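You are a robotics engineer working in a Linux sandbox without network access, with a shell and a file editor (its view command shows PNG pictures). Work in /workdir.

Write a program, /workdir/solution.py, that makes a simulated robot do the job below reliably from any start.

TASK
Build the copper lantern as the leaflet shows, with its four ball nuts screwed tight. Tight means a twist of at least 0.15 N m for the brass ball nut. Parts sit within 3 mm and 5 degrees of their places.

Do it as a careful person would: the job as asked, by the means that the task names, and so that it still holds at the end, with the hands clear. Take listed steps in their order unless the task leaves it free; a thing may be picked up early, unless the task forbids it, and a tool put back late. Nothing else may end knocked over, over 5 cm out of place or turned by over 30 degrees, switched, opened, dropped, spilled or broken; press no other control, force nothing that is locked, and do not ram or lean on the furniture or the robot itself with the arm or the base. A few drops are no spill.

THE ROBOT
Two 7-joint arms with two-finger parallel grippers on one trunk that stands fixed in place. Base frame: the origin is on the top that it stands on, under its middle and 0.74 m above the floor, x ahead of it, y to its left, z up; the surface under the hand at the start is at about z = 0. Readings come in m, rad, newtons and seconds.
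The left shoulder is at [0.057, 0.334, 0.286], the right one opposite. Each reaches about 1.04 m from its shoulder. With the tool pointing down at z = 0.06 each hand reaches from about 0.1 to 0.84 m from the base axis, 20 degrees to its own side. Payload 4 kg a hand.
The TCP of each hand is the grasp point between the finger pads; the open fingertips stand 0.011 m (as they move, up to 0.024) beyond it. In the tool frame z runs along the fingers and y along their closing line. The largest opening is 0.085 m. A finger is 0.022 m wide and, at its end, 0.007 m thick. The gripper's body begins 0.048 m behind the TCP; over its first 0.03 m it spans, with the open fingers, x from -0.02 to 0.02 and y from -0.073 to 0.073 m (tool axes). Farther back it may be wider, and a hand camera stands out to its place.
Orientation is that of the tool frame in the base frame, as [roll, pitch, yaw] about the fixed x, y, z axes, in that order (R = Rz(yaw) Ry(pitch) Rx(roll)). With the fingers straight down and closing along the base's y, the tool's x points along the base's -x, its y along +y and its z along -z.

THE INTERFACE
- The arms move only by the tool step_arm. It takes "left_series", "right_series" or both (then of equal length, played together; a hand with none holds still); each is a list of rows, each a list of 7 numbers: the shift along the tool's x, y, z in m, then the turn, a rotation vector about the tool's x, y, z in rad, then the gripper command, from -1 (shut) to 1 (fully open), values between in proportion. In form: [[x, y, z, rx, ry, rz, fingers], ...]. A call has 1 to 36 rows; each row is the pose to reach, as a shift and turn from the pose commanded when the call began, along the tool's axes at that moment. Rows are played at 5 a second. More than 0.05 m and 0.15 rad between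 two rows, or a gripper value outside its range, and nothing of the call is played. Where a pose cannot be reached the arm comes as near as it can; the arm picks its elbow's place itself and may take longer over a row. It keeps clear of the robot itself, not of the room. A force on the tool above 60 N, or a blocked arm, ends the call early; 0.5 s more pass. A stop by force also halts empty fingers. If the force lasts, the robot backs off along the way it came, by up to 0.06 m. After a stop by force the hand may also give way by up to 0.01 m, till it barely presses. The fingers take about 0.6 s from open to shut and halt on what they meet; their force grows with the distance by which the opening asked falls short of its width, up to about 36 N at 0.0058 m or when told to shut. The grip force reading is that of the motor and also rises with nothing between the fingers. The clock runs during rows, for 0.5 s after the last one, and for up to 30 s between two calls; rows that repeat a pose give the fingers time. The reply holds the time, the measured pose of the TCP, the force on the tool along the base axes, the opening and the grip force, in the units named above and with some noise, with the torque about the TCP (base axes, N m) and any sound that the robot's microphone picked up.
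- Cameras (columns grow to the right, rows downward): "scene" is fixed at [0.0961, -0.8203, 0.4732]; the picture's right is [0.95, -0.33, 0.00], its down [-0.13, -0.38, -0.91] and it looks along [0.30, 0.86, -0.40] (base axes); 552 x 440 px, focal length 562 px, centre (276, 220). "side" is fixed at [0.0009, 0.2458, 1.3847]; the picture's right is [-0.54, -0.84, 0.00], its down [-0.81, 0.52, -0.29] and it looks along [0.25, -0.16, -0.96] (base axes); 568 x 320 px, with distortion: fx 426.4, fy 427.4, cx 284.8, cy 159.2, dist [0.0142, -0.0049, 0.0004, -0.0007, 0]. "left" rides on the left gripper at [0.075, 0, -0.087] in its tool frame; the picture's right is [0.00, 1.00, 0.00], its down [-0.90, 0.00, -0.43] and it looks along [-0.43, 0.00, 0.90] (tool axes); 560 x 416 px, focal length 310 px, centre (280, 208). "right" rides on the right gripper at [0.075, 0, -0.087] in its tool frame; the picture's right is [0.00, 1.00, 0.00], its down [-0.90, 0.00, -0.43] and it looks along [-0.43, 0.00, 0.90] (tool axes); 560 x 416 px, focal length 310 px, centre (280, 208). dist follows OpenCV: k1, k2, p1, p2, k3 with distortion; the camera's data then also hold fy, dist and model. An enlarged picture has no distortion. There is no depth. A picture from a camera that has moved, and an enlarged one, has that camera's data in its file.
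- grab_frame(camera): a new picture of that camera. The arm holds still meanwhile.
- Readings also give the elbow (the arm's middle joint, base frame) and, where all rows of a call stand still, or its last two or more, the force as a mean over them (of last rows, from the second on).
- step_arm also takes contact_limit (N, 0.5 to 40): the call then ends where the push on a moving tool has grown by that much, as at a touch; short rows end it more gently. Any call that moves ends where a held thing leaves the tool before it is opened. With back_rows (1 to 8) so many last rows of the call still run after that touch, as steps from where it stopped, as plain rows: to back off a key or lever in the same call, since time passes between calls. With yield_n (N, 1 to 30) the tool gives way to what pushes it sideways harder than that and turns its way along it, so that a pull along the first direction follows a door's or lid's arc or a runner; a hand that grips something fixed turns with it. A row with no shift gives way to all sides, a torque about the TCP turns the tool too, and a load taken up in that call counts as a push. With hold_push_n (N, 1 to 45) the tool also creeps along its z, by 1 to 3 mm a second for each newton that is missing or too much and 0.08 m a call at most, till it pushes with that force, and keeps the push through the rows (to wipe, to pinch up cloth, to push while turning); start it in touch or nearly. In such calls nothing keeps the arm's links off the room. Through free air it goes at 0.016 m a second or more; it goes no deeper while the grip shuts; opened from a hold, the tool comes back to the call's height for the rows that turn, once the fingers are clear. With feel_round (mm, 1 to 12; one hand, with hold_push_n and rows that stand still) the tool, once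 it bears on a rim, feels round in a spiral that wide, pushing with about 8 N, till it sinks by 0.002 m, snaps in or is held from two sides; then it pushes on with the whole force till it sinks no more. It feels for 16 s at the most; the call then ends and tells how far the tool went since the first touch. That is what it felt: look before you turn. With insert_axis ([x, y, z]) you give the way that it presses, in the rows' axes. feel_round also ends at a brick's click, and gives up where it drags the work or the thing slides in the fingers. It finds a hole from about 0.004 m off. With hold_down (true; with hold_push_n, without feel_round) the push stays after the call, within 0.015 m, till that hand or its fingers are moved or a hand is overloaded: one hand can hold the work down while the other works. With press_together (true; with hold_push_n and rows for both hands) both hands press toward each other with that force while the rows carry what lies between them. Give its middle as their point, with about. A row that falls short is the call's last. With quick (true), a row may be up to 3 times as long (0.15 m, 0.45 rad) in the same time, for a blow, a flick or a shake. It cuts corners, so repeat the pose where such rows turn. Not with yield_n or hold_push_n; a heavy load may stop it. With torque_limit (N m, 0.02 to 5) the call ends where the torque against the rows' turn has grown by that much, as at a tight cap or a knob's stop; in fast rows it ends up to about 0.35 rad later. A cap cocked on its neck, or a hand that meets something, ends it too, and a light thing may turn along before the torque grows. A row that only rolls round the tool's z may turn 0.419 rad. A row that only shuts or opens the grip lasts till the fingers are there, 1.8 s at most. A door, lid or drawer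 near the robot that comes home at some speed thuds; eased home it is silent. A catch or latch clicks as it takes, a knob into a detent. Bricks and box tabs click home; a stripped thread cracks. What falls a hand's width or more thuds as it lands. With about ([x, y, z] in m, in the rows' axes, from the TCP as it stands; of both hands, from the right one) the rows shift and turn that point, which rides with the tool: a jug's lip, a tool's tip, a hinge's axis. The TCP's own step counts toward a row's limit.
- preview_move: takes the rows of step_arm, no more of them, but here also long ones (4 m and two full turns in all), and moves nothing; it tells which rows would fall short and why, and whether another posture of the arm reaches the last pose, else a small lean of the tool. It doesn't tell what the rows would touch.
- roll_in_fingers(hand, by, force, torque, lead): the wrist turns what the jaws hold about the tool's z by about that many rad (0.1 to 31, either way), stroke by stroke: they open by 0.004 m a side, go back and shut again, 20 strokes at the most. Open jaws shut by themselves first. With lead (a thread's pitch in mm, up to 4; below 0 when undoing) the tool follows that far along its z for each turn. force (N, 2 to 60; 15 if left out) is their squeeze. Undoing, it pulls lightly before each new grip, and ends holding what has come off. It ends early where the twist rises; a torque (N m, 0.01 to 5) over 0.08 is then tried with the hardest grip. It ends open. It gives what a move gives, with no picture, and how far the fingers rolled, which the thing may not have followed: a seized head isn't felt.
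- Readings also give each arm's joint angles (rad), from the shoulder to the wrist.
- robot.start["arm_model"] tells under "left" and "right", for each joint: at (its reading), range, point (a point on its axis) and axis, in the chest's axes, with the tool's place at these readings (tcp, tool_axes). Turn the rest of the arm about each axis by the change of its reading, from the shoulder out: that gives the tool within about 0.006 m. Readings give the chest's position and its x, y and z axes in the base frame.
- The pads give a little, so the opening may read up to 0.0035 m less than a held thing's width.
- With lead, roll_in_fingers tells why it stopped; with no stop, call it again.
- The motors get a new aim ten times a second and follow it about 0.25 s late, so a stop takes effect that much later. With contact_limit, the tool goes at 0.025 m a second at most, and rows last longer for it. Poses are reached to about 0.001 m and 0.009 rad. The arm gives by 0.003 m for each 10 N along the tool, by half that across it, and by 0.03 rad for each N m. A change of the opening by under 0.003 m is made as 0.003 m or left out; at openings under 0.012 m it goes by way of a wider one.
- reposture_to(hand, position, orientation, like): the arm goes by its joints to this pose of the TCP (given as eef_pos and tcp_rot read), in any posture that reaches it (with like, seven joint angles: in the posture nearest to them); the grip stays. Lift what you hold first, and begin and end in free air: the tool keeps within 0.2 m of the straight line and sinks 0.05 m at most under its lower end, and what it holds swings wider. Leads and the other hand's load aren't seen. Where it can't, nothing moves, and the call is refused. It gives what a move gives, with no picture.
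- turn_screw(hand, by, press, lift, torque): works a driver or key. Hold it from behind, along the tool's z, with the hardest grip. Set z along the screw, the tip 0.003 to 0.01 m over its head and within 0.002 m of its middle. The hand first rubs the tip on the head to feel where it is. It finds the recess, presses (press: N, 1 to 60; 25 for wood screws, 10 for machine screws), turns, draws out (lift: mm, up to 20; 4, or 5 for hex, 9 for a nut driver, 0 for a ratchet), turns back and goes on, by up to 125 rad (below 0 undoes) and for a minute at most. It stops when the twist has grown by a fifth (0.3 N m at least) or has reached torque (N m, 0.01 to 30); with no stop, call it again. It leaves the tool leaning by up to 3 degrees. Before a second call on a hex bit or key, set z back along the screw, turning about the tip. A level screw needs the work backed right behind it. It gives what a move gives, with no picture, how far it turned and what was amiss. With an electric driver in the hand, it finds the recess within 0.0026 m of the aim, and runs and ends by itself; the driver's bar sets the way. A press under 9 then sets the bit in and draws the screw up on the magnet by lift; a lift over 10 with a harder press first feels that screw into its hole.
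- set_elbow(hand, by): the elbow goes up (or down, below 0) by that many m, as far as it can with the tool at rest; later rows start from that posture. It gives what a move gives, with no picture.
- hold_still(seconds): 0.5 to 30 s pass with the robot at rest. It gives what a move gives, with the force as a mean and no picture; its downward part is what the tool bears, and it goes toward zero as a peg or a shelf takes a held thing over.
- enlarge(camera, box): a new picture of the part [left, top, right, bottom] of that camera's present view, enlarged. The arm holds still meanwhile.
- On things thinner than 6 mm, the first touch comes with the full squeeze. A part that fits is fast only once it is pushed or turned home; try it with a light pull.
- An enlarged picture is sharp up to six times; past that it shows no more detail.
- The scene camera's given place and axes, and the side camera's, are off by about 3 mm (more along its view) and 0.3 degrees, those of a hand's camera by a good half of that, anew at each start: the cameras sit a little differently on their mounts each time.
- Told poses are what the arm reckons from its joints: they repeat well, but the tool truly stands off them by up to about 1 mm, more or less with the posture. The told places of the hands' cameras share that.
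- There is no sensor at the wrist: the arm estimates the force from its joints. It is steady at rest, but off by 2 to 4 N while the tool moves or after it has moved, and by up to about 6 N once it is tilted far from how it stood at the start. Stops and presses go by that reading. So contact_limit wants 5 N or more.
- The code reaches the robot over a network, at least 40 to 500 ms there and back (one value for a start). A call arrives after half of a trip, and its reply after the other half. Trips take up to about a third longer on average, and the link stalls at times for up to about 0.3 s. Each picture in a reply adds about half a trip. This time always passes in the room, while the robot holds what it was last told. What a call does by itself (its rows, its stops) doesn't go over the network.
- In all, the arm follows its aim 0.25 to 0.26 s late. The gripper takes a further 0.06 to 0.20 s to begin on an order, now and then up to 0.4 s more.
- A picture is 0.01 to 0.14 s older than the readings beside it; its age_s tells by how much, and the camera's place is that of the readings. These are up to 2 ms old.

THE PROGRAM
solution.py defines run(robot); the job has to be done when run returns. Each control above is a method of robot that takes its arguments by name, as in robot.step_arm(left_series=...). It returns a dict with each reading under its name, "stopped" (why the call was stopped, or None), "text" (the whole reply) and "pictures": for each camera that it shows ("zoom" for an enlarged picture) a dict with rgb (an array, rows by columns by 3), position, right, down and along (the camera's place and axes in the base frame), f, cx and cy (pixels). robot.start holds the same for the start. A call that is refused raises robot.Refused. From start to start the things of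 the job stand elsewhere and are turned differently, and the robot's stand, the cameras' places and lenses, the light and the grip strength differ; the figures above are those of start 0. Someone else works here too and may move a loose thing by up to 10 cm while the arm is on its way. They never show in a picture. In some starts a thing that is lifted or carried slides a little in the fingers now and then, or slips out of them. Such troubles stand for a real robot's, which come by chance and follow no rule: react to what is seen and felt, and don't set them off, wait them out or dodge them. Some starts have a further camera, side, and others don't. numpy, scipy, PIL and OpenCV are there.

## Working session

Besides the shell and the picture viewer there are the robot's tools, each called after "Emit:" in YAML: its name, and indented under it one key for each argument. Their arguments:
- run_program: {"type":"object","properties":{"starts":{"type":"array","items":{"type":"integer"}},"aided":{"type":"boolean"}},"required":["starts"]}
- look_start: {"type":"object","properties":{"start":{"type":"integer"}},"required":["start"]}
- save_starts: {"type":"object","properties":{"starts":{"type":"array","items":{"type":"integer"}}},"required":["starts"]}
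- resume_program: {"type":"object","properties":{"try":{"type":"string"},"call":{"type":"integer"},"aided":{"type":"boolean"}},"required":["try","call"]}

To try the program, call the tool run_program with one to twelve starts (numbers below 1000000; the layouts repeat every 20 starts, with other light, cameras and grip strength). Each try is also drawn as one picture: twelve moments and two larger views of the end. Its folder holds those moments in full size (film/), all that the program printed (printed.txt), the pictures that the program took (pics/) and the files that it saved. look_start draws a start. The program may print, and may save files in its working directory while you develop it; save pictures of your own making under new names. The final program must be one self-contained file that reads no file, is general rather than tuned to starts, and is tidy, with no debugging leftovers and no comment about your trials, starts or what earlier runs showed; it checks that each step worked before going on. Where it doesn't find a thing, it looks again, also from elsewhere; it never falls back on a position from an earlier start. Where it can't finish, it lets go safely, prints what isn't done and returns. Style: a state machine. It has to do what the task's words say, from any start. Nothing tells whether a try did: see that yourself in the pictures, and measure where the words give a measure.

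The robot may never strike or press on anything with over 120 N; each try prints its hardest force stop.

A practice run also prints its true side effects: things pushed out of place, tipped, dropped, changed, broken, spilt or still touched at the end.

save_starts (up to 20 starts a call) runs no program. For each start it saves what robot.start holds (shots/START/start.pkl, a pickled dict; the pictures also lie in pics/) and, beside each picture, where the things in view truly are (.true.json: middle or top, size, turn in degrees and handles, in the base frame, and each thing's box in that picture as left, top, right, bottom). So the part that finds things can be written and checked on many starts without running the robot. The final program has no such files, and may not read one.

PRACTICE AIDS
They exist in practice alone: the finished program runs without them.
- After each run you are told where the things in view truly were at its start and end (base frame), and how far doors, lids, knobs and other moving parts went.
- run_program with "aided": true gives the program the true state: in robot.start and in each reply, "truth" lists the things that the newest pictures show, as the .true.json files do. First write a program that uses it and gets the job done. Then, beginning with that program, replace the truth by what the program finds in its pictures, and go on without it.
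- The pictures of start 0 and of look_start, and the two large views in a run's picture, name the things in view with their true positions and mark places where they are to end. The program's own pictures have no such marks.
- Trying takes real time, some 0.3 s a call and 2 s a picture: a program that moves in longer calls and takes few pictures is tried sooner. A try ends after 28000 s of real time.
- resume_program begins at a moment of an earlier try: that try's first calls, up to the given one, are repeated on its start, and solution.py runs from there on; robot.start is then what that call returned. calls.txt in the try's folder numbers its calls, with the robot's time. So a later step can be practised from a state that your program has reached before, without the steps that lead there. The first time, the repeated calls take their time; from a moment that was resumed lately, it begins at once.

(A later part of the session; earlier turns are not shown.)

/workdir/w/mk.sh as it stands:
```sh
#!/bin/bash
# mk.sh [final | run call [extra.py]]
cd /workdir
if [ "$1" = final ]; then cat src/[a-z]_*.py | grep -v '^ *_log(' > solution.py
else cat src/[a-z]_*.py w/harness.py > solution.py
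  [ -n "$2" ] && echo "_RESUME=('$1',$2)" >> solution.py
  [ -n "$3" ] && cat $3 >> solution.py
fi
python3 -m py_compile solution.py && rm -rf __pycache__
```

```bash
cd /workdir; w/mk.sh final; sed -n 1,340p solution.py
```

```text
"""Builds the copper lantern with two arms, guided by the hand cameras."""
import contextlib
import copy
import enum
import functools
import itertools

import cv2
import numpy as np
from scipy import ndimage
from scipy.optimize import least_squares
from scipy.spatial import ConvexHull
from scipy.spatial.transform import Rotation

MM = 0.001
UP = np.array([0.0, 0.0, 1.0])
QUARTERS = [k * np.pi / 2 for k in range(4)]


class Trouble(Exception):
    """A step did not work out; the state machine decides how to go on."""


# ---------------------------------------------------------------- poses (4 x 4)

def pose(position=(0, 0, 0), turn=(0, 0, 0)):
    T = np.eye(4)
    T[:3, :3] = Rotation.from_rotvec(np.array(turn, float)).as_matrix()
    T[:3, 3] = position
    return T


def upright(x=0.0, y=0.0, z=0.0, yaw=0.0):
    return pose((x, y, z), (0, 0, yaw))


def inv(T):
    out = np.eye(4)
    out[:3, :3] = T[:3, :3].T
    out[:3, 3] = -T[:3, :3].T @ T[:3, 3]
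    return out


def apply(T, points):
    return np.asarray(points, float) @ T[:3, :3].T + T[:3, 3]


def shifted(T, by):
    out = T.copy()
    out[:3, 3] += by
    return out


def raised(T, by):
    return shifted(T, UP * by)


def turn_of(T):
    return Rotation.from_matrix(T[:3, :3]).as_rotvec()


def yaw_of(T):
    return np.arctan2(T[1, 0] - T[0, 1], T[0, 0] + T[1, 1])


def level(T):
    return upright(*T[:3, 3], yaw_of(T))


def grounded(T):
    return upright(*T[:2, 3], 0, yaw_of(T))


def tilt_of(T):
    return np.arccos(np.clip(T[2, 2], -1, 1))


def bearing(T):
    """The direction in which the z axis is tilted."""
    return np.arctan2(T[1, 2], T[0, 2])


def wrap(angle, period=2 * np.pi):
    return (angle + period / 2) % period - period / 2


def norm(v):
    return np.linalg.norm(v, axis=-1)


def unit(v):
    return v / np.maximum(norm(v), 1e-12)[..., None]


def apart(A, B):
    """Level distance between two poses."""
    return norm(A[:2, 3] - B[:2, 3])


# ---------------------------------------------------------------- models (drawn in mm)

class Solid:
    """A convex body, for clearances and for what hides what."""

    def __init__(self, corners):
        self.corners = np.array(corners, float) * MM
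        hull = ConvexHull(self.corners)
        planes = np.unique(hull.equations.round(6), axis=0)
        self.normals, self.offsets = planes[:, :3], planes[:, 3]
        self.triangles = self.corners[hull.simplices]

    def gap(self, points):
        """Distance of points from the body (never too large), below 0 inside."""
        return (points @ self.normals.T + self.offsets).max(axis=-1)

    def hides(self, eye, points, grown):
        """Which points the body, grown by a margin, hides from the eye."""
        start = self.normals @ eye + self.offsets - grown
        slope = (points - eye) @ self.normals.T
        cross = -start / np.where(np.abs(slope) < 1e-9, 1e-9, slope)
        enter = np.where(slope < -1e-9, cross, 0).max(axis=1)
        leave = np.where(slope < -1e-9, 1, cross).min(axis=1)
        return enter < np.minimum(leave, 1)

    def skin(self, spacing):
        points = []
        for a, b, c in self.triangles:
            n = int(max(norm(b - a), norm(c - a), norm(c - b)) / spacing) + 1
            i, j = np.triu_indices(n + 1)
            points.append(a + np.outer(i / n, b - a) + np.outer((j - i) / n, c - a))
        points = np.vstack(points)
        return points[np.unique((points / spacing).round(), axis=0, return_index=True)[1]]


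def block(half_x, half_y, low, high, at=(0, 0)):
    return Solid([(at[0] + x, at[1] + y, z)
                  for x in (-half_x, half_x) for y in (-half_y, half_y) for z in (low, high)])


def drum(radius, low, high, at=(0, 0), top_at=None):
    angles = np.arange(16) * np.pi / 8
    return Solid([(x + radius * np.cos(a), y + radius * np.sin(a), z)
                  for a in angles for z, (x, y) in ((low, at), (high, top_at or at))])


# An edge is a row per sample: point, tangent and, for the outline of a round body, its radius.

def line(a, b, count, radius=0.0):
    a, b = np.array(a, float), np.array(b, float)
    points = a + np.outer((np.arange(count) + 0.5) / count, b - a)
    return np.c_[points * MM, np.tile(unit(b - a), (count, 1)), np.full(count, radius * MM)]


def ring(radius, z, count, at=(0, 0)):
    a = (np.arange(count) + 0.5) * 2 * np.pi / count
    points = np.c_[at[0] + radius * np.cos(a), at[1] + radius * np.sin(a), np.full(count, z)]
    return np.c_[points * MM, -np.sin(a), np.cos(a), np.zeros((count, 2))]


def rectangle(half_x, half_y, z, counts, at=(0, 0)):
    x, y = at
    return np.vstack(
        [line((x - half_x, y + s * half_y, z), (x + half_x, y + s * half_y, z), counts[0]) for s in (-1, 1)]
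        + [line((x + s * half_x, y - half_y, z), (x + s * half_x, y + half_y, z), counts[1]) for s in (-1, 1)])


def tube(radius, low, high, count, at=(0, 0)):
    return np.vstack([line((*at, low), (*at, high), count, s * radius) for s in (-1, 1)])


def dome(radius, z, count):
    edge = ring(0, z, count)
    edge[:, 6] = radius * MM
    return edge


def placed(edge, T):
    return np.c_[apply(T, edge[:, :3]), edge[:, 3:6] @ T[:3, :3].T, edge[:, 6]]


def round_spots(radius, z, count=4):
    return ring(radius, z, count)[:, :3]


class Shape:
    """Outline, bodies and colour of one kind of thing. Its origin is the middle of its foot.

    `bold` edges show from afar and `fine` ones only from near by. `period` is the turn about z
    after which it looks the same (0 if round). `spots` are points that show its `colour`.
    """

    def __init__(self, name, bold, fine, solids, period=0.0, colour=None, spots=None, stored_at=0):
        self.name, self.solids, self.period = name, solids, period
        self.bold, self.edges = np.vstack(bold), np.vstack(bold + fine)
        self.colour, self.spots = colour, spots
        self.stored_at = stored_at * MM
        self.corners = np.vstack([s.corners for s in solids])
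        self.radius = norm(self.corners[:, :2]).max()
        self.height = self.corners[:, 2].max()
        self.middle = UP * self.height / 2
        self.part = np.eye(4)

    def toppled(self, tilt, outline):
        """The shape that it has lying on its side or head; `part` is then the thing's own pose in it."""
        T = pose(turn=(0, np.radians(tilt), 0)) @ pose(-self.middle)
        T = raised(T, -apply(T, self.corners)[:, 2].min())
        edges, domed = placed(outline, T), (outline[:, 6] != 0) & (outline[:, 5] == 0)
        edges[domed, 3:6] = outline[domed, 3:6]
        solids = [Solid(apply(T, solid.corners) / MM) for solid in self.solids]
        hidden = np.any([solid.hides(UP, edges[:, :3] + np.abs(edges[:, 6:]) * UP, -0.4 * MM) for solid in solids], 0)
        period = 0 if tilt == 180 else np.pi if self is POST else 2 * np.pi
        lying = Shape(self.name, [edges[~hidden][::4]], [], solids, period, self.colour,
                      round_spots(4, 0, 5) + apply(T, self.middle))
        lying.edges, lying.part = edges, T
        return lying


RODS = [(52, 52), (-52, 52), (-52, -52), (52, -52)]

BASE = Shape(
    "lantern base",
    [rectangle(68, 68, 25, (10, 10)), ring(19.5, 25, 12)]
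    + [rectangle(43.1, 3.5, 25, (6, 1), (0, s)) for s in (-52, 52)]
    + [rectangle(3.5, 43.1, 25, (1, 6), (s, 0)) for s in (-52, 52)],
    [rectangle(68, 68, 25, (16, 16)), rectangle(68, 68, 0, (8, 8)), ring(19.5, 25, 28)]
    + [rectangle(43.1, 3.5, 25, (8, 2), (0, s)) for s in (-52, 52)]
    + [rectangle(3.5, 43.1, 25, (2, 8), (s, 0)) for s in (-52, 52)]
    + [edge for at in RODS for edge in (tube(2.8, 32, 132, 12, at), tube(3, 135.5, 143, 5, at), ring(2, 145, 12, at))],
    [block(68, 68, 0, 25)] + [drum(3, 25, 145, at) for at in RODS],
    np.pi / 2, "walnut", np.vstack([round_spots(26, 25), round_spots(42, 25, 6)]))

ROD_TIP = Shape("rod tip", [ring(2, 145, 24), tube(3, 136.5, 143, 8)], [], [drum(3, 130, 144)])

HOLDER = Shape(
    "candle holder",
    [ring(23.5, 36, 32)],
    [ring(23.5, 36, 28), ring(21.1, 36, 48), ring(23.5, 26, 40), ring(17.9, 6.8, 40), ring(17.9, 0.6, 40)],
    [drum(23.5, 26, 36), drum(17.9, 0, 7), drum(6, 7, 26)],
    0, "copper", round_spots(15, 33, 6))

TEA_LIGHT = Shape(
    "tea light",
    [ring(19.1, 18.4, 32)], [ring(19.1, 18.4, 48), ring(19, 0, 40), tube(19, 3, 16, 4)], [drum(19, 0, 18.5)],
    0, "white", round_spots(12, 19, 6))

POST = Shape(
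    "post",
    [ring(7.45, 100, 12), ring(4.3, 100, 8), tube(7.45, 10, 90, 6)],
    [ring(7.45, 100, 32), ring(4.3, 100, 20), tube(7.45, 8, 92, 18), ring(7.45, 93.3, 24),
     ring(7.45, 7, 32), ring(7.45, 0, 40)],
    [drum(7.4, 0, 100)],
    0, "metal", np.array([(0, 0, z * MM) for z in (30, 50, 70, 85)]), stored_at=10)

PANE = Shape(
    "pane",
    [rectangle(41.45, 2.2, 110, (10, 1))]
    + [line((x, y, 20), (x, y, 106), 3) for x in (-41.8, 41.8) for y in (-2.4, 2.4)],
    [rectangle(41.45, 2.2, 110, (12, 0))]
    + [line((s * x, -1.2, z), (s * x, 1.2, z), 12) for s in (-1, 1) for x, z in ((41.45, 110), (41.8, 0.4))]
    + [line((x, -1.4, 105), (x, 1.4, 105), 4) for x in (-41.8, 41.8)]
    + [line((x, y, 3), (x, y, 104), 12) for x in (-41.8, 41.8) for y in (-2.4, 2.4)],
    [block(41.8, 2.4, 0, 110)],
    np.pi, "metal", np.array([(0, 0, z * MM) for z in (40, 60, 80, 100)]), stored_at=6)

FRAME = Shape(
    "top frame",
    [rectangle(65.9, 65.9, 10, (10, 10)), rectangle(37, 37, 10, (6, 6))] + [ring(4.9, 10, 4, at) for at in RODS],
    [rectangle(65.9, 65.9, 10, (22, 22)), rectangle(37, 37, 10, (14, 14)), rectangle(66, 66, 0, (10, 10))]
    + [ring(4.9, 10, 12, at) for at in RODS],
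    [block(66, 15, 0, 10, (0, s)) for s in (-51, 51)] + [block(15, 66, 0, 10, (s, 0)) for s in (-51, 51)],
    np.pi / 2, "walnut", round_spots(58, 10, 8), stored_at=12)

NUT = Shape(
    "ball nut",
    [ring(12.9, 14.4, 24)], [ring(12.9, 14.4, 56), ring(12.9, 4.3, 48), dome(9, 14.7, 32), ring(9.1, 14.4, 24)],
    [drum(12.7, 4.3, 14.4), drum(7, 0, 20), drum(2.5, 20, 23.3)],
    0, "brass", np.vstack([round_spots(5, 20, 3), round_spots(9.5, 14, 5)]), stored_at=10)

VENTS = [placed(ring(3.05, 0, 6), upright(yaw=a) @ pose((21.95 * MM, y * MM, 29.8 * MM), (0, 0.905, 0)))
         for a in QUARTERS for y in (-8, 0, 8)]

ROOF = Shape(
    "roof",
    [rectangle(39.15, 39.15, 8, (8, 8)), ring(6, 73, 6)]
    + [line((x, y, 8), (x / 5, y / 5, 48), 3) for x in (-39, 39) for y in (-39, 39)],
    [rectangle(39.15, 39.15, 8, (18, 18)), ring(6, 73, 24), ring(9, 70, 20), ring(9, 58, 20), tube(9, 59, 68, 4)]
    + VENTS,
    [Solid([(x, y, z) for x in (-39, 39) for y in (-39, 39) for z in (4, 8)] + [(0, 0, 57.5)]),
     drum(9, 58, 70), drum(6, 70, 73)],
    np.pi / 2, "copper", round_spots(30, 18, 8))

# How each part may come to rest after a fall, with the edges that show then.
POSTURES = {shape: [shape] + [shape.toppled(tilt, np.vstack(edges)) for tilt in tilts] for shape, tilts, edges in (
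    (HOLDER, (78, 180), [HOLDER.edges, tube(23.5, 27, 35, 6), tube(17.9, 1, 6, 4), tube(5, 10, 22, 8)]),
    (TEA_LIGHT, (90, 135), [ring(19.1, 18.4, 56), ring(19, 0, 56), tube(19, 2, 17, 12)]),
    (POST, (90,), [tube(7.45, 3, 97, 28)] + [ring(r, z, n) for z in (0, 100) for r, n in ((7.45, 48), (4.3, 16))]),
    (PANE, (), []),
    (FRAME, (), []),
    (NUT, (90, 135, 150, 180), [NUT.edges, ring(6.1, 0.6, 24), ring(3.2, 0, 24), tube(6.2, 0.5, 3.8, 4),
                                tube(12.9, 5, 14, 8)]),
    (ROOF, (115,), [ROOF.edges, rectangle(39.15, 39.15, 4, (14, 14))]))}

POST_RACK = Shape("post rack", [rectangle(52, 104.5, 10, (10, 18))], [],
                  [block(52, 104.5, 0, 10)] + [drum(3, 10, 40, (-32, y)) for y in (-78, -26, 26, 78)], 2 * np.pi)
PANE_RACK = Shape("pane rack", [rectangle(55, 100, 19, (10, 18))], [], [block(55, 100, 0, 19)], np.pi)
FRAME_REST = Shape("frame rest", [rectangle(8, 36, 12, (1, 14))], [],
                   [block(8, 60, 0, 12)] + [block(60, 8, 0, 12, (0, y)) for y in (-51, 51)], np.pi)

# The robot's own stand: two arm pedestals with their shoulders, and the camera mast.
STAND = ([drum(49, 0, 220, (60, y)) for y in (-330, 330)] + [drum(62, 220, 340, (60, y)) for y in (-330, 330)]
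         + [drum(59, 0, 85), block(98, 34, 83, 108, (-17, 0)), drum(23, 100, 800, (2, 0), (-180, 0))])


def fingertip_reach(opening):
    """How far the fingertips stand beyond the TCP; the fingers swing forward as they shut."""
    return np.sqrt(0.057 ** 2 - (opening / 2 - 0.006) ** 2) - 0.033


def finger_solids(opening):
    half, tip = opening / 2 / MM, fingertip_reach(opening) / MM
    elbow = 63 + 10 * half / 42.5
    pad = [(half, tip), (half + 7.5, tip), (half + 14, tip - 7), (half + 14, tip - 38), (half, tip - 38)]
    link = [(half, tip - 37), (half + 20, tip - 35), (half + 31, tip - 44), (elbow, -62), (elbow, -86), (4, -86)]
    return [Solid([(x, side * y, z) for x in (-width, width) for y, z in outline])
            for side in (-1, 1) for width, outline in ((11, pad), (20, link))]


HAND_BODY = [block(20, 42, -100, -48), drum(39, -180, -96), block(12, 16, -121, -79, (-43, 0)),
             block(18, 14, -119, -79, (83, 0)), block(17, 7, -128, -97, (52, 0)),
             block(25, 47, -168, -135, (59, 0)), drum(47, -360, -180)]


@functools.cache
def hand_skin(opening_mm):
    """Points all over the hand and wrist, in the tool frame."""
    return np.vstack([s.skin(0.005) for s in finger_solids(opening_mm * MM)]
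                     + [s.skin(0.009) for s in HAND_BODY[:-1]] + [HAND_BODY[-1].skin(0.02)])


# ---------------------------------------------------------------- vision
```

```bash
cd /workdir; sed -n 340,720p solution.py
```

```text
# ---------------------------------------------------------------- vision

def camera_pose(picture):
    axes = np.column_stack([picture[k] for k in ("right", "down", "along")])
    return pose(picture["position"], Rotation.from_matrix(axes).as_rotvec())


class Lens:
    """One hand camera: its told mount, and the mounting error and colour cast found for it."""

    def __init__(self, picture, tool):
        self.mount = inv(tool) @ camera_pose(picture)
        self.f, self.size = picture["f"], np.array(picture["rgb"].shape[1::-1])
        self.error = np.eye(4)
        self.table_colours = []


class View:
    """One picture of a hand camera, with the hand's pose at that moment."""

    def __init__(self, picture, lens, tool, opening):
        self.lens, self.rgb, self.tool = lens, picture["rgb"], tool
        self.f, self.centre = picture["f"], np.array([picture["cx"], picture["cy"]]) - 0.5
        self.size = np.array(self.rgb.shape[1::-1])
        self.smooth = cv2.GaussianBlur(self.rgb.astype(np.float32), (0, 0), 0.8)
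        self.fields = {}
        self.clear = np.zeros(self.rgb.shape[:2], np.uint8)
        self.clear[3:-3, 3:-3] = 1
        for solid in finger_solids(opening):
            corners = apply(inv(lens.mount @ lens.error), solid.corners)
            corners = corners[:, None] + np.array([(1, 1, 0), (1, -1, 0), (-1, 1, 0), (-1, -1, 0)]) * 2 * MM
            outline = cv2.convexHull(self.pixels(corners).reshape(-1, 2).astype(np.int32))
            cv2.fillConvexPoly(self.clear, outline, 0)

    @property
    def camera(self):
        return self.tool @ self.lens.mount @ self.lens.error

    def pixels(self, seen):
        """Pixels of points that are given in the camera's frame."""
        return seen[..., :2] / np.maximum(seen[..., 2:], 0.01) * self.f + self.centre

    def project(self, points):
        return self.pixels(apply(inv(self.camera), points))

    def scale(self, point):
        """Pixels per metre at a point."""
        return self.f / max(apply(inv(self.camera), point)[2], 0.03)

    def sample(self, layer, pixels):
        index = np.clip((pixels + 0.5).astype(np.int32), 0, self.size - 1)
        return layer[index[..., 1], index[..., 0]]

    def shows(self, pixels):
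        return self.sample(self.clear, pixels) > 0

    def tints(self):
        """Red, blue and lightness of each pixel, against the table's own."""
        red, green, blue = np.log(self.smooth + 4).transpose(2, 0, 1)
        tints = np.dstack([red - green, blue - green, green])
        greenish = (tints[..., 0] < 0.03) & (tints[..., 1] < 0) & (green > 4) & (self.clear > 0)
        if greenish.mean() > 0.2:
            self.lens.table_colours.append(np.median(tints[greenish], axis=0))
        if not self.lens.table_colours:
            return tints - np.median(tints[self.clear > 0], axis=0)
        return tints - np.median(self.lens.table_colours, axis=0)

    def colour(self, name):
        if name not in self.fields:
            red, blue, light = self.tints.transpose(2, 0, 1)
            glint = (light > 0.4) & (red > 0.05) | (self.smooth[..., :2].min(axis=2) > 240)
            table = (np.abs(red) < 0.08) & (np.abs(blue) < 0.09) & (light > -1.2) & (light < 0.45)
            self.fields[name] = {
                "table": table,
                "any": ~table,
                "white": (light > 0.3) & (red < 0.2) & (blue > -0.07),
                "walnut": (red > 0.2) & (blue > -0.3) & (light < 0.4),
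                "copper": (red > 0.3) | glint,
                "brass": (blue < -0.25) & (red < 0.5) | glint,
                "metal": (red > 0.3) | (blue < -0.3) | glint}[name]
        return self.fields[name]

    def edge_field(self, blur):
        """Edge direction as a complex number of twice its angle, spread over `blur` pixels."""
        blur = round(max(blur, 0.7) * 2) / 2
        if blur not in self.fields:
            dx, dy = (cv2.Sobel(self.smooth, cv2.CV_32F, *d, scale=1 / 8) for d in ((1, 0), (0, 1)))
            power = (dx * dx + dy * dy).sum(axis=2)
            field = np.dstack([(dx * dx - dy * dy).sum(axis=2), 2 * (dx * dy).sum(axis=2)]) / (power + 30)[..., None]
            field = cv2.GaussianBlur(field, (0, 0), blur) * self.clear[..., None] * np.hypot(1, blur / 1.5)
            self.fields[blur] = field[..., 0] + 1j * field[..., 1]
        return self.fields[blur]

    def trace(self, edges, poses):
        """Pixels, unit normals and camera-frame points of model edges, for a stack of poses."""
        seen = inv(self.camera) @ poses
        points = edges[:, :3] @ seen[:, :3, :3].transpose(0, 2, 1) + seen[:, None, :3, 3]
        tangents = edges[:, 3:6] @ seen[:, :3, :3].transpose(0, 2, 1)
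        rounded = edges[:, 6] != 0
        if rounded.any():
            centre, axis, radius = points[:, rounded], tangents[:, rounded], edges[rounded, 6:]
            across = centre - axis * (centre * axis).sum(axis=-1, keepdims=True)
            sine = np.minimum(np.abs(radius) / np.maximum(norm(across), 1e-6)[..., None], 1)
            points[:, rounded] += (radius * np.sqrt(1 - sine ** 2) * unit(np.cross(axis, centre))
                                   - np.abs(radius) * sine * unit(across))
        along = unit(tangents[..., :2] * points[..., 2:] - points[..., :2] * tangents[..., 2:])
        return self.pixels(points), along[..., ::-1] * (1, -1), points

    def unhidden(self, points, bodies):
        """Which camera-frame points show; bodies are (solids, pose, margin)."""
        shown = self.shows(self.pixels(points))
        for solids, T, margin in bodies:
            to_body = inv(T) @ self.camera
            for solid in solids:
                shown[shown] = ~solid.hides(to_body[:3, 3], apply(to_body, points[shown]), margin)
        return shown

    def faint(self):
        """The change per pixel below which an edge is lost in the picture's grain."""
        return 1.0 + 2.5 * np.percentile(norm(np.diff(self.smooth[::4], axis=1)), 35)

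    def nearest_edges(self, pixels, normals, reach):
        """Distance in pixels along each normal to the likeliest edge, and how clear that is (0 to 1)."""
        steps = np.arange(-np.ceil(reach) - 1.5, np.ceil(reach) + 1.6, 0.5)
        profiles = []
        for aside in (-1.5, 0, 1.5):
            at = (pixels + normals[:, ::-1] * (aside, -aside))[:, None] + normals[:, None] * steps[:, None]
            profiles.append(cv2.remap(self.smooth, at.astype(np.float32), None, cv2.INTER_CUBIC,
                                      borderMode=cv2.BORDER_REPLICATE))
        profile, askew = sum(profiles) / 3, norm(profiles[2] - profiles[0])[:, 2:-2] / 3
        slope = norm(profile[:, 2:] - profile[:, :-2])
        before, here, after, steps = slope[:, :-2], slope[:, 1:-1], slope[:, 2:], steps[2:-2]
        power = ((here > before) & (here >= after)) * np.maximum(here ** 2 - 2 * askew ** 2, 0)
        clarity = power ** 2 / (power ** 2 + self.faint ** 4)
        best = np.arange(len(pixels)), (clarity * power ** 0.25 * np.exp(-(steps / reach) ** 2 * 1.5)).argmax(axis=1)
        bend = np.minimum(before[best] - 2 * here[best] + after[best], -1e-6)
        return steps[best[1]] + np.clip(0.25 * (before[best] - after[best]) / bend, -0.5, 0.5), clarity[best]


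class Match:
    """A fitted pose, the share of its visible edges that the pictures confirm, and their number."""

    def __init__(self, T, share, count):
        self.T, self.share, self.count = pose(T[:3, 3], turn_of(T)), share, count


def own_body(shape, T):
    return shape.solids, T, -0.4 * MM


def visible_edges(view, shape, edges, T, others):
    return edges[view.unhidden(view.trace(edges, T[None])[2][0], [own_body(shape, T)] + others)]


def edge_scores(view, edges, poses, blur):
    """How well a picture's edges bear out each pose."""
    field = view.edge_field(blur * view.scale(poses[len(poses) // 2, :3, 3]))
    scores = []
    for part in np.array_split(poses, len(poses) * len(edges) // 200000 + 1):
        pixels, normals, _ = view.trace(edges, part)
        shown = view.shows(pixels).mean(axis=1)
        agree = (view.sample(field, pixels) * (normals[..., 0] - 1j * normals[..., 1]) ** 2).real
        scores.append(agree.mean(axis=1) / np.maximum(shown, 0.6))
    return np.concatenate(scores)


def moved_about(pivot, moves, T):
    """T after each move (shift and turn, in the axes of the pivot)."""
    steps = np.tile(np.eye(4), (len(moves), 1, 1))
    steps[:, :3, :3] = Rotation.from_rotvec(moves[:, 3:]).as_matrix()
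    steps[:, :3, 3] = moves[:, :3]
    return pivot @ steps @ (inv(pivot) @ T)


def fit(shape, start, views, doubt, others=(), pivot=None, first=None, reach=2 * MM, edges=None):
    """Pulls the model's edges onto the pictures' edges.

    `start` is the expected pose and `doubt` its uncertainty (three shifts, three turns) about
    `pivot`. The search begins at the move `first` from there and looks `reach` far.
    """
    pivot = start if pivot is None else pivot
    edges = shape.edges if edges is None else edges
    move = np.zeros(6) if first is None else np.array(first, float)
    probes, doubt = np.vstack([np.zeros(6), np.eye(6) * 1e-5]), np.array(doubt, float)
    for turn, width in enumerate((reach, reach * 0.7, reach * 0.4, 0.6 * MM, 0.5 * MM, 0.5 * MM)):
        T = moved_about(pivot, move[None], start)[0]
        if turn in (0, 3):
            shown = [(view, visible_edges(view, shape, edges, T, list(others))) for view in views]
            shown = [(view, rows) for view, rows in shown if len(rows) > 5]
            if not shown:
                return Match(T, 0.0, 0)
        slopes, misses, noise, spread, found = [], [], [], [], []
        for view, rows in shown:
            pixels, normals, points = view.trace(rows, moved_about(pivot, move + probes, start))
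            scale = view.f / np.maximum(points[0, :, 2], 0.03)
            miss, hit = view.nearest_edges(pixels[0], normals[0], max(width * np.median(scale), 2.0))
            slopes.append(((pixels[1:] - pixels[0]) * normals[0]).sum(axis=2).T / 1e-5)
            misses.append(miss)
            found.append(hit)
            noise.append(0.3 + 0.1 * MM * scale)
            spread.append(np.maximum(0.4 * width * scale, noise[-1]))
        slopes, misses, noise, spread, found = map(np.concatenate, (slopes, misses, noise, spread, found))
        step = np.zeros(6)
        for _ in range(4):
            weights = found / (1 + ((misses - slopes @ step) / spread) ** 2) / noise ** 2 * min(1, 40 / len(misses))
            step = np.linalg.solve((slopes.T * weights) @ slopes + np.diag(doubt ** -2.0),
                                   (slopes.T * weights) @ misses - move / doubt ** 2)
        move += step
    confirmed = found * (np.abs(misses - slopes @ step) < 2.2 * noise)
    return Match(moved_about(pivot, move[None], start)[0], confirmed.mean(), len(confirmed))


def peaks(points, scores, spacing, count):
    """Indices of the best scores whose points lie at least `spacing` apart."""
    scores, chosen = scores.copy(), []
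    while len(chosen) < count and len(scores) and scores.max() > -np.inf:
        chosen.append(scores.argmax())
        scores[norm(points - points[chosen[-1]]) < spacing] = -np.inf
    return chosen


def locate(shape, start, views, spans, doubt, others=(), pivot=None, step=1.0 * MM, edges=None):
    """Searches a grid of moves within `spans` of a pose, and fits the most promising ones."""
    pivot = start if pivot is None else pivot
    edges = shape.edges if edges is None else edges
    lever = norm(apply(start, edges[:, :3]) - pivot[:3, 3]).max()
    steps = np.array([step] * 3 + [1.5 * step / lever] * 3)
    counts = np.round(np.array(spans) / steps).astype(int)
    grid = np.stack(np.meshgrid(*(np.arange(-n, n + 1) for n in counts)), axis=-1).reshape(-1, 6)
    poses, scores = moved_about(pivot, grid * steps, start), np.zeros(len(grid))
    for view in views:
        rows = visible_edges(view, shape, edges, start, list(others))
        if len(rows) > 5:
            scores += edge_scores(view, rows[::len(rows) // 120 + 1], poses, 0.6 * step) * len(rows)
    matches = [fit(shape, start, views, doubt, others, pivot, grid[k] * steps, 1.3 * step, edges)
               for k in peaks(grid, scores, 1.9, 4)]
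    return max(matches, key=lambda m: m.share * np.sqrt(m.count))


def resting_doubt(shape):
    """Uncertainty of a thing that stands on something level."""
    return [0.02, 0.02, 0.5 * MM, 0.02 if shape is PANE else 0.002, 0.002, 0.3 if shape.period else 1e-6]


def best_two(values):
    """Mean of the two best values over the views (rows)."""
    return np.sort(values, axis=0)[-2:].mean(axis=0)


def colour_share(view, shape, T, others=()):
    """Share of the shape's spots that have its colour; 0 where they don't show."""
    spots = apply(inv(view.camera) @ T, shape.spots)
    shown = view.unhidden(spots, list(others))
    if shown.mean() < 0.5:
        return 0.0
    return view.sample(view.colour(shape.colour), view.pixels(spots[shown])).mean()


def confirm(shape, poses, views, others=()):
    """Fits the shape at those poses where two views show its colour."""
    matches = []
    for T in poses:
        good = sorted((v for v in views if colour_share(v, shape, T, others) > 0.5), key=lambda v: apart(v.camera, T))
        if len(good) >= 2:
            matches.append(fit(shape, T, good[:3], resting_doubt(shape), others, reach=3 * MM))
    return matches


def distinct(matches, count):
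    """The best matches that lie apart from each other, best first."""
    places = np.array([m.T[:3, 3] for m in matches])
    return [matches[k] for k in peaks(places, np.array([m.share for m in matches]), 0.02, count)]


def detect(shape, views, places, others=(), count=1):
    """Looks for upright things of a shape with their feet at the given places; the best come first."""
    votes = []
    for view in views:
        pixels = view.project(places[:, None] + shape.spots)
        votes.append((view.sample(view.colour(shape.colour), pixels) & view.shows(pixels)).mean(axis=1))
    places = places[best_two(votes) > 0.7]
    yaws = np.arange(0, shape.period, 4.5 * MM / shape.radius) if shape.period else [0]
    in_view = [view.shows(view.project(places + UP * shape.bold[0, 2])) for view in views]

    def scores_at(yaw):
        poses, scores = np.tile(upright(yaw=yaw), (len(places), 1, 1)), np.zeros((len(views), len(places)))
        poses[:, :3, 3] = places
        for view, shown, row in zip(views, in_view, scores):
            if shown.any():
                row[shown] = edge_scores(view, shape.bold, poses[shown], 1.5 * MM)
        return best_two(scores)

    scores = np.array([scores_at(yaw) for yaw in yaws])
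    proposals = [upright(*places[k], yaws[scores[:, k].argmax()])
                 for k in peaks(places, scores.max(axis=0), 0.012, 3 * count + 5)]
    return distinct(confirm(shape, proposals, views, others), count + 3)


def coloured_places(shape, views, places, others):
    """The places at which two views show the shape's colour clear of the others, and hardly any the bare table."""
    bare, coloured = np.zeros((2, len(places)))
    for view in views:
        spots = apply(inv(view.camera), places[:, None] + shape.spots)
        pixels = view.pixels(spots)
        bare += (view.sample(view.colour("table"), pixels) & view.shows(pixels)).mean(axis=1)
        hits = view.sample(view.colour(shape.colour), pixels)
        hits[hits] = view.unhidden(spots[hits], others)
        coloured += hits.mean(axis=1)
    return places[(bare < 1.2) & (coloured > 1.3)]


def wick_votes(views, T):
    """How many views of a tea light's top show the dark spot of a wick there, less those that do not."""
    spots, votes = apply(T, np.mgrid[-4:4:20j, -4:4:20j, 19:19:1j].reshape(3, -1).T * MM), 0
    for view in views:
        if unit(view.camera[:3, 3] - spots[0]) @ T[:3, 2] > 0.2:
            lightness = view.sample(view.smooth[..., 1], view.project(spots))
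            votes += 1 if lightness.min() < 0.85 * np.median(lightness) else -1
    return votes


def examine(shape, guess, views, others):
    """Finds from close pictures in which posture a part lies near the guess, and its exact pose."""
    doubt, matches = [0.02, 0.02, 8 * MM, 0.1, 0.2, 0.3], []
    around = guess[:3, 3] + np.mgrid[-45:46:3, -45:46:3, -16:25:8].reshape(3, -1).T * MM
    for posture in POSTURES[shape]:
        toppled, turn = posture is not shape, bool(posture.period)
        if posture.radius < 0.04:
            starts = [guess @ upright(yaw=yaw) for yaw in np.arange(0, posture.period or 0.1, np.pi / 4)]
            spans, step = (6 * MM, 6 * MM, 4 * MM, 0, 0, 0.4 * turn), 2 * MM
        else:
            starts = [guess @ upright(z=8 * MM, yaw=yaw) for yaw in np.arange(0, posture.period, np.pi)]
            starts += [match.T for match in detect(posture, views, around[around[:, 2] > -4 * MM], others)[:2]]
            spans, step = (9 * MM, 9 * MM, 15 * MM, 0, 0.45 * toppled, 0.15), 3 * MM
        for start in starts:
            match = locate(posture, start, views, spans, doubt, others, step=step)
            matches.append((match.share * (match.count > (300 if toppled else 100)), match, posture))
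    share, best, posture = max(matches, key=lambda entry: entry[0])
    for spans in ((0.4 * posture.radius, 2 * MM, 6 * MM, 0, 0.15, 0), (4 * MM, 2 * MM, 4 * MM, 0.15, 0.15, 0)):
        best = max(best, locate(posture, best.T, views, spans, doubt, others, step=2 * MM),
                   key=lambda match: match.share * np.sqrt(match.count))
    T = best.T @ posture.part
    if shape is TEA_LIGHT:
        T = max(T, T @ pose(2 * shape.middle, (0, np.pi, 0)), key=functools.partial(wick_votes, views))
    sunk = max(-apply(T, shape.corners)[:, 2].min(), 0)
    return Match(raised(T, sunk), best.share * (share > 0 and sunk < 5 * MM), best.count)


def calibrate(lens, views, T):
    """Finds a camera's mounting error from views of the base under several headings."""
    marks = np.array([(x, y, z) for x, y in RODS for z in (25, 145)]) * MM
    for spans, doubt in (((6 * MM, 6 * MM, 0, 0, 0, 0.04), 0.02), ((0,) * 6, 0.01)):
        matches = [locate(BASE, T, [view], spans, [0.01, 0.01, 0.004, doubt, doubt, 0.1], step=1.5 * MM)
                   for view in views]
        seen = [(view, view.project(apply(m.T, marks))) for view, m in zip(views, matches) if m.share > 0.5]
        if len(seen) < 3:
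            raise Trouble("the base did not show well enough to check the camera")

        def misses(x):
            lens.error = pose(x[:3], x[3:6])
            points = apply(T @ pose(x[6:9], x[9:]), marks)
            sizes = [(view.project(points) - pixels).ravel() / view.scale(T[:3, 3]) for view, pixels in seen]
            return np.r_[np.concatenate(sizes) / (0.4 * MM), x[:3] / (2 * MM), x[3:6] / 0.004,
                         (x[8] + T[2, 3]) / (0.2 * MM), x[9:11] / 0.002]

        x = least_squares(misses, np.zeros(12), x_scale=1e-3, loss="soft_l1").x
        if np.median(np.abs(misses(x))) > 1.5:
            lens.error = np.eye(4)
            raise Trouble("the views of the base disagree")
        T = upright(*apply(T, x[6:9])[:2], 0, yaw_of(T) + x[11])
    return T


# ---------------------------------------------------------------- arms

UPPER_ARM, FOREARM, HAND_LENGTH = 0.4208, 0.3143, 0.31
WIDEST = 0.085
LONGEST_CALL = 36
SETTLING_ROWS = 4
```

```bash
cd /workdir; sed -n 720,1080p solution.py
```

```text
SETTLING_ROWS = 4
STEEP = np.radians(41)      # a greater lean takes the wrist through its straight position
PITCH = 1 * MM


def tool_pose(position, heading, lean=0.0):
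    """Fingers down, the camera standing out toward `heading`, the fingers leaning that way too."""
    return upright(*position, heading) @ pose(turn=(np.pi, 0, 0)) @ pose(turn=(0, lean, 0))


def heading_of(tool):
    return np.arctan2(tool[0, 1], -tool[1, 1])


def lean_of(tool):
    return np.arctan2(tool[2, 0], -tool[2, 2])


def plumb(tool):
    return tool_pose(tool[:3, 3], heading_of(tool))


def hanging(tool):
    """The pose on the way to or from a steep lean: the fingers straight down from about the same wrist."""
    return shifted(plumb(tool), -HAND_LENGTH * tool[:3, 2] * (1, 1, 0) + 0.06 * UP) if lean_of(tool) > STEEP else tool


def blend(start, end, share):
    return shifted(start @ pose(turn=share * turn_of(inv(start) @ end)), share * (end - start)[:3, 3])


def straight(start, end, stride=0.04):
    """Poses along the straight way from one pose to another."""
    count = int(max(norm((end - start)[:3, 3]) / stride, norm(turn_of(inv(start) @ end)) / 0.12)) + 1
    return [blend(start, end, k / count) for k in range(1, count + 1)]


def nearest_on(path, T):
    """The pose on a path that lies nearest to T."""
    options = []
    for a, b in zip(path, path[1:]):
        way = b[:3, 3] - a[:3, 3]
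        options.append(blend(a, b, np.clip((T - a)[:3, 3] @ way / max(way @ way, 1e-12), 0, 1)))
    return min(options, key=lambda option: mismatch(option, T))


def mismatch(A, B):
    """One length for how far two poses differ in place and turn."""
    return norm(A[:3, 3] - B[:3, 3]) + 0.1 * norm(turn_of(inv(A) @ B))


class Arm:
    """One arm with its gripper and camera. `at` is the measured pose and `aim` the commanded one."""

    def __init__(self, robot, side):
        self.robot, self.side = robot, side
        self.sign = 1 if side == "left" else -1
        self.shoulder = np.array([0.057, 0.334 * self.sign, 0.286])
        self.read(robot.start)
        self.aim, self.asked = self.at, WIDEST
        self.lens = Lens(robot.start["pictures"][side], self.at)
        self.parking = tool_pose((0.33, 0.55 * self.sign, 0.38), -self.sign * (np.pi / 2 - 0.2))

    def read(self, reply):
        turn = Rotation.from_euler("xyz", reply[self.side + "_tcp_rot"]).as_rotvec()
        self.at = pose(reply[self.side + "_eef_pos"], turn)
        self.opening = reply[self.side + "_grip_width"]
        self.joints = np.array(reply[self.side + "_joint angles"])
        return reply

    # ------------------------------------------------------------ reach

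    def posture(self, tool):
        """Joint angles for a pose with the elbow on top, and the span from shoulder to wrist."""
        wrist = tool[:3, 3] - HAND_LENGTH * tool[:3, 2] - self.shoulder
        azimuth, span = np.arctan2(wrist[1], wrist[0]), norm(wrist)
        elbow = np.arccos(np.clip((span ** 2 - UPPER_ARM ** 2 - FOREARM ** 2) / (2 * UPPER_ARM * FOREARM), -1, 1))
        lift = np.arccos(wrist[2] / span) - np.arctan2(FOREARM * np.sin(elbow), UPPER_ARM + FOREARM * np.cos(elbow))
        hand = inv(upright(yaw=azimuth) @ pose(turn=(0, lift + elbow, 0))) @ tool
        swivel = wrap(np.arctan2(hand[1, 2], hand[0, 2]), np.pi)
        hand = upright(yaw=-swivel) @ hand
        bend, roll = np.arctan2(hand[0, 2], hand[2, 2]), np.arctan2(-hand[1, 0], -hand[1, 1])
        return np.array([-azimuth, lift, 0, elbow, swivel, bend, roll]) * ([self.sign, 1] * 4)[:7], span

    def strain(self, tool):
        """How near a pose comes to the arm's limits: 0 at ease, infinite out of reach."""
        joints, span = self.posture(tool)
        spare = np.array([(span - 0.252) / 0.03, (0.722 - span) / 0.04, (1.95 - abs(joints[5])) / 0.3,
                          (2.85 - abs(joints[6])) / 0.4, (1.3 - abs(joints[4])) / 0.8, (2.1 - abs(joints[0])) / 0.3])
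        return np.inf if spare.min() < 0 else (np.maximum(1 - spare, 0) ** 2).sum()

    def way(self, start, end):
        """A path through free air that keeps off the shoulder and never winds the wrist past its stop."""
        ends, rolls = [], []
        for tool in (start, end):
            rolls.append(inv(tool_pose(tool[:3, 3], heading_of(tool), lean_of(tool))) @ tool)
            x, y, _ = tool[:3, 3] - HAND_LENGTH * tool[:3, 2] - self.shoulder
            azimuth = np.arctan2(y, x)
            ends.append((np.hypot(x, y), azimuth, tool[2, 3], wrap(heading_of(tool) - azimuth), lean_of(tool)))
        first, last = np.array(ends)
        if start is self.aim:
            first[3] = wrap(first[3] + self.sign * self.joints[6]) - self.sign * self.joints[6]
        sweep, nearest = last[1] - first[1], min(first[0], last[0], 0.32)

        def between(share):
            radius, azimuth, z, twist, lean = first + (last - first) * share
            radius = max(radius * np.cos(sweep / 2) / max(np.cos((share - 0.5) * sweep), 1e-3), nearest)
            tool = tool_pose((0, 0, z), azimuth + twist, lean)
            tool[:2, 3] = self.shoulder[:2] + radius * np.array([np.cos(azimuth), np.sin(azimuth)])
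            tool = tool @ blend(*rolls, share)
            return shifted(tool, HAND_LENGTH * tool[:3, 2] * (1, 1, 0))

        for count in itertools.count(2, 2):
            shares = np.linspace(0, 1, count + 1)[1:-1]
            path = [between(s - np.sin(2 * np.pi * s) / (4 * np.pi)) for s in shares] + [end]
            steps = [inv(a) @ b for a, b in zip([start] + path, path)]
            if all(norm(D[:3, 3]) < 0.047 and norm(turn_of(D)) < 0.145 for D in steps) or count > 200:
                return path

    def round_about(self, point):
        """Four poses with the camera on all sides of a point, or as near to that as the arm gets."""
        way = point[:2] - self.shoulder[:2]
        x, y = self.shoulder[:2] + unit(way) * np.clip(norm(way), 0.2, 0.64)
        return [tool_pose((x, y, point[2]), np.arctan2(way[1], way[0]) + self.sign * twist)
                for twist in (-2.2, -0.75, 0.75, 2.2)]

    def can_follow(self, stations):
        """Asks the robot whether the arm gets through these poses, one after the other."""
        stations = [hanging(T) for T in stations]
        ways = [self.way(a, b) for a, b in zip([self.aim] + stations, stations)]
        path = [T for way in ways for T in way[::-(len(way) // (LONGEST_CALL // len(ways)) + 1)][::-1]]
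        try:
            reply = self.robot.preview_move(**{self.side + "_series": self.rows(path)})
        except self.robot.Refused:
            return True
        return "every row is in reach" in reply["text"]

    # ------------------------------------------------------------ moves

    def rows(self, path):
        """The rows for a path; their turns run on past half a turn without a jump."""
        rows, turn = [], np.zeros(3)
        for D in (inv(self.aim) @ T for T in path):
            turn = min(turn_of(D), turn_of(D) - 2 * np.pi * unit(turn_of(D)), key=lambda option: norm(option - turn))
            rows.append([*D[:3, 3].tolist(), *turn.tolist(), 2 * self.asked / WIDEST - 1])
        return rows

    def play(self, path, **options):
        """Follows a list of poses; returns why the arm stopped early, or None."""
        while path:
            rows = list(itertools.takewhile(lambda row: norm(row[3:6]) < 3, self.rows(path[:LONGEST_CALL])))
            played, path = [self.aim] + path[:len(rows)], path[len(rows):]
            reply = self.read(self.robot.step_arm(**{self.side + "_series": rows}, **options))
            self.aim = nearest_on(played, self.at) if reply["stopped"] else played[-1]
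            if mismatch(self.aim, self.at) > 0.012:
                self.aim = self.at
                return reply["stopped"] or "the arm fell short"
            if reply["stopped"]:
                return reply["stopped"]
        return None

    def follow(self, path, **options):
        stop = self.play(path, **options)
        if stop:
            raise Trouble(f"{self.side} arm: {stop}")

    def settle_at(self, tool):
        """At rest in free air the tool follows its aim closely, so what remains is a slip in `aim`."""
        slip = mismatch(self.aim, self.at)
        self.aim = blend(self.aim, self.at, 1 if slip > 2 * MM else 0.3)
        if slip > 2 * MM:
            self.follow(straight(self.aim, tool) + [tool] * SETTLING_ROWS)

    def swing(self, tool):
        """Goes through free air and comes to rest. Steep leans are reached by the joints, or the wrist may flip."""
        if lean_of(self.aim) > STEEP:
            self.reposture(hanging(self.aim))
        if lean_of(tool) > STEEP:
            self.swing(hanging(tool))
            self.reposture(tool)
        self.follow(self.way(self.aim, tool) + [tool] * SETTLING_ROWS)
        self.settle_at(tool)

    def slide(self, tool, stride=0.03):
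        """Goes straight and comes to rest."""
        self.follow(straight(self.aim, tool, stride) + [tool] * SETTLING_ROWS)
        self.settle_at(tool)

    def nudge(self, by):
        self.follow([shifted(self.aim, by)] * SETTLING_ROWS)

    def feel(self, path, force):
        """Follows a path until the hand meets this force; returns whether it did."""
        stop = self.play(path + path[-1:] * SETTLING_ROWS, contact_limit=force)
        if stop and "as much as was asked" not in stop:
            raise Trouble(f"{self.side} arm: {stop}")
        return bool(stop)

    def rise_to(self, z):
        """Goes straight up, gently at first, and comes to rest."""
        rise = z - self.aim[2, 3]
        if rise > 2 * MM:
            eased, top = raised(self.aim, min(rise, 0.016)), raised(self.aim, rise)
            self.follow(straight(self.aim, eased, 0.0045) + straight(eased, top, 0.025) + [top] * SETTLING_ROWS)
            self.settle_at(top)

    def grip(self, opening):
        self.asked = opening
        self.follow([self.aim] * 4)

    def roll(self, by, torque):
        """Turns a nut on; returns how far the fingers rolled and whether they met the torque."""
        reply = self.read(self.robot.roll_in_fingers(hand=self.side, by=by, force=20, torque=torque, lead=PITCH / MM))
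        self.aim, self.asked = self.at, self.opening
        return reply["fingers rolled"], "the torque asked" in (reply["stopped"] or "")

    def raise_elbow(self):
        with contextlib.suppress(self.robot.Refused):
            self.read(self.robot.set_elbow(hand=self.side, by=0.3))

    def park(self):
        """Goes out of the other arm's way, and puts the elbow back on top."""
        if mismatch(self.aim, self.parking) < 0.01:
            return
        self.swing(self.parking)
        if np.abs(self.joints - self.posture(self.parking)[0]).max() > 0.6:
            self.reposture(self.parking)

    def reposture(self, tool):
        """Goes to a pose by the joints, if the robot finds a way: elbow on top and wrist unwound."""
        with contextlib.suppress(self.robot.Refused):
            self.robot.reposture_to(hand=self.side, position=tool[:3, 3].tolist(), like=self.posture(tool)[0].tolist(),
                                    orientation=Rotation.from_matrix(tool[:3, :3]).as_euler("xyz").tolist())
            self.read(self.robot.hold_still(seconds=1))
            self.aim = self.at

    def look(self, points=None, margin=0.01):
        """A picture of the hand camera, enlarged round some points if they are given."""
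        whole = self.lens.size
        corner, size = np.zeros(2), whole
        if points is not None:
            seen = apply(inv(self.at @ self.lens.mount @ self.lens.error), points)
            depths = np.maximum(seen[:, 2:], 0.03)
            low = np.clip(((seen[:, :2] - margin) / depths).min(axis=0) * self.lens.f + whole / 2, 0, whole)
            high = np.clip(((seen[:, :2] + margin) / depths).max(axis=0) * self.lens.f + whole / 2, 0, whole)
            size = whole * np.clip(((high - low) / whole).max(), 1 / 5, 1)
            corner = np.clip((low + high - size) / 2, 0, whole - size)
        reply = self.robot.enlarge(camera=self.side, box=[round(v) for v in (*corner, *(corner + size))])
        return View(reply["pictures"]["zoom"], self.lens, self.at, max(self.opening, 7 * MM))


# ---------------------------------------------------------------- the leaflet

ALL_ROUND = np.arange(24) * np.pi / 12
LEANS = np.radians([0, 10, -10, 20, -20, 30, -30, 40, -40])
CLEAR_HEIGHT = 0.175        # whatever travels keeps above this
THREAD = 6.5 * MM           # how far a nut runs down its rod
THREAD_TURN = 2 * np.pi * THREAD / PITCH


class Job:
    """One step of the leaflet: where its parts go and how they are handled (given in mm).

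    `seats` are (x, y, z, yaw) on the base, and `entry` is how far above its seat a part can first
    touch. `grips` are (x, y, fingertip height, heading) on the part, across `width`. A round part
    that has toppled is taken at the height `waist` on its axis.
    """

    def __init__(self, shape, seats, entry, width, grips, waist=0.0, squeeze=0.0, may_lean=True):
        self.shape, self.entry, self.width, self.squeeze = shape, entry * MM, width * MM, squeeze * MM
        self.waist = UP * waist * MM
        self.seats = [upright(x * MM, y * MM, z * MM, yaw) for x, y, z, yaw in seats]
        self.grip_places, self.leans = grips, LEANS if may_lean else LEANS[:1]
        self.straddle, self.depth, self.leeway = self.width + 16 * MM, shape.height - grips[0][2] * MM, 3 * MM
        self.turns = np.arange(0, 6.2, shape.period) if shape.period else ALL_ROUND

    def across(self, width):
        """The same job with a close grip across another width, for a part that has toppled."""
        job = copy.copy(self)
        job.width, job.straddle, job.leeway = width, width + 8 * MM, 0.4 * width
        job.squeeze = self.squeeze if width > self.width - 1 * MM else 0
        return job

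    def grips(self, lean):
        """Poses of the tool in the part's frame."""
        pad, corner = 6 * MM, 11 * MM * abs(np.sin(lean))
        back = pose((0, 0, pad - fingertip_reach(self.width)))
        return [tool_pose((x * MM, y * MM, tip * MM + pad * np.cos(lean) + corner), heading, lean) @ back
                for x, y, tip, heading in self.grip_places]


def all_round(tip):
    return [(0, 0, tip, heading) for heading in ALL_ROUND]


LEAFLET = [
    Job(HOLDER, [(0, 0, 20, 0)], 5, 47.2, all_round(13), waist=31),
    Job(TEA_LIGHT, [(0, 0, 47.5, 0)], 9, 38, all_round(10.5), waist=9.3, squeeze=35, may_lean=False),
    Job(POST, [(x, y, 26, 0) for x, y in RODS], 119, 15, all_round(54), waist=56),
    Job(PANE, [(52 * np.sin(a), -52 * np.cos(a), 14, a) for a in QUARTERS], 11, 4.6,
        [(0, 0, 70, heading) for heading in (0, np.pi)]),
    Job(FRAME, [(0, 0, 126, 0)], 19, 29,
        [(51 * np.sin(a), -51 * np.cos(a), -6, a + flip) for a in QUARTERS for flip in (0, np.pi)]),
    Job(NUT, [(*RODS[k], 136, 0) for k in (0, 2, 1, 3)], 9, 25.4, all_round(2.5), waist=9.4, may_lean=False),
    Job(ROOF, [(0, 0, 129, 0)], 7, 18, all_round(50), waist=64),
]
JOBS = {job.shape: job for job in LEAFLET}


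# ---------------------------------------------------------------- what is on the table

TABLE_CORNER = np.array([-0.08, -0.8, 0.0])
TABLE_CELLS = np.mgrid[-0.08:0.70:0.003, -0.8:0.62:0.003].reshape(2, -1).T
VOXEL, VOXEL_COUNTS = 0.008, (98, 178, 38)
FOUND = 0.45                # least share of a thing's edges that pictures from afar have to bear out
CONFIRMED = 0.55            # the same for a single, close picture
RACKS = {POST: POST_RACK, PANE: PANE_RACK, FRAME: FRAME_REST}
SLOTS = {POST: [upright(-32 * MM, y * MM, POST.stored_at) for y in (-78, -26, 26, 78)],
         PANE: [upright(0, y * MM, PANE.stored_at) for y in (-71.7, -23.9, 23.9, 71.7)]}


class Thing:
    """A part or a rack. A fitted part has a `seat` on the base and the `plan` that brought it there."""

    def __init__(self, shape, T):
        self.shape, self.T = shape, T
        self.seat = self.plan = None
        self.checked = self.tight = self.astray = self.askew = False
        self.stagings = self.revisits = self.turned = self.stops = 0

    @property
    def corners(self):
        return apply(self.T, self.shape.corners)

    @property
    def toppled(self):
        return self.askew and tilt_of(self.T) > 0.5

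    def gap(self, points):
        local = apply(inv(self.T), points)
        return np.min([solid.gap(local) for solid in self.shape.solids], axis=0)

    def covers(self, cells, margin):
        """Which cells of the table lie within a margin of its outline, seen from above."""
        outline = ConvexHull(self.corners[:, :2]).equations
        return (cells @ outline[:, :2].T + outline[:, 2]).max(axis=1) < margin


def room_at(room, points):
    """The distances of points from what a map of the room counts as taken."""
    index = ((points - TABLE_CORNER) / VOXEL).astype(int)
    mapped = ((index >= 0) & (index < room.shape)).all(axis=1)
    return np.where(mapped, room[tuple(index.T * mapped)], 1)


def crowding(gap):
    return (max(0.016 - gap, 0) / 0.01) ** 2


class World:
    """The things found so far, and the room that unknown things may take up."""
```

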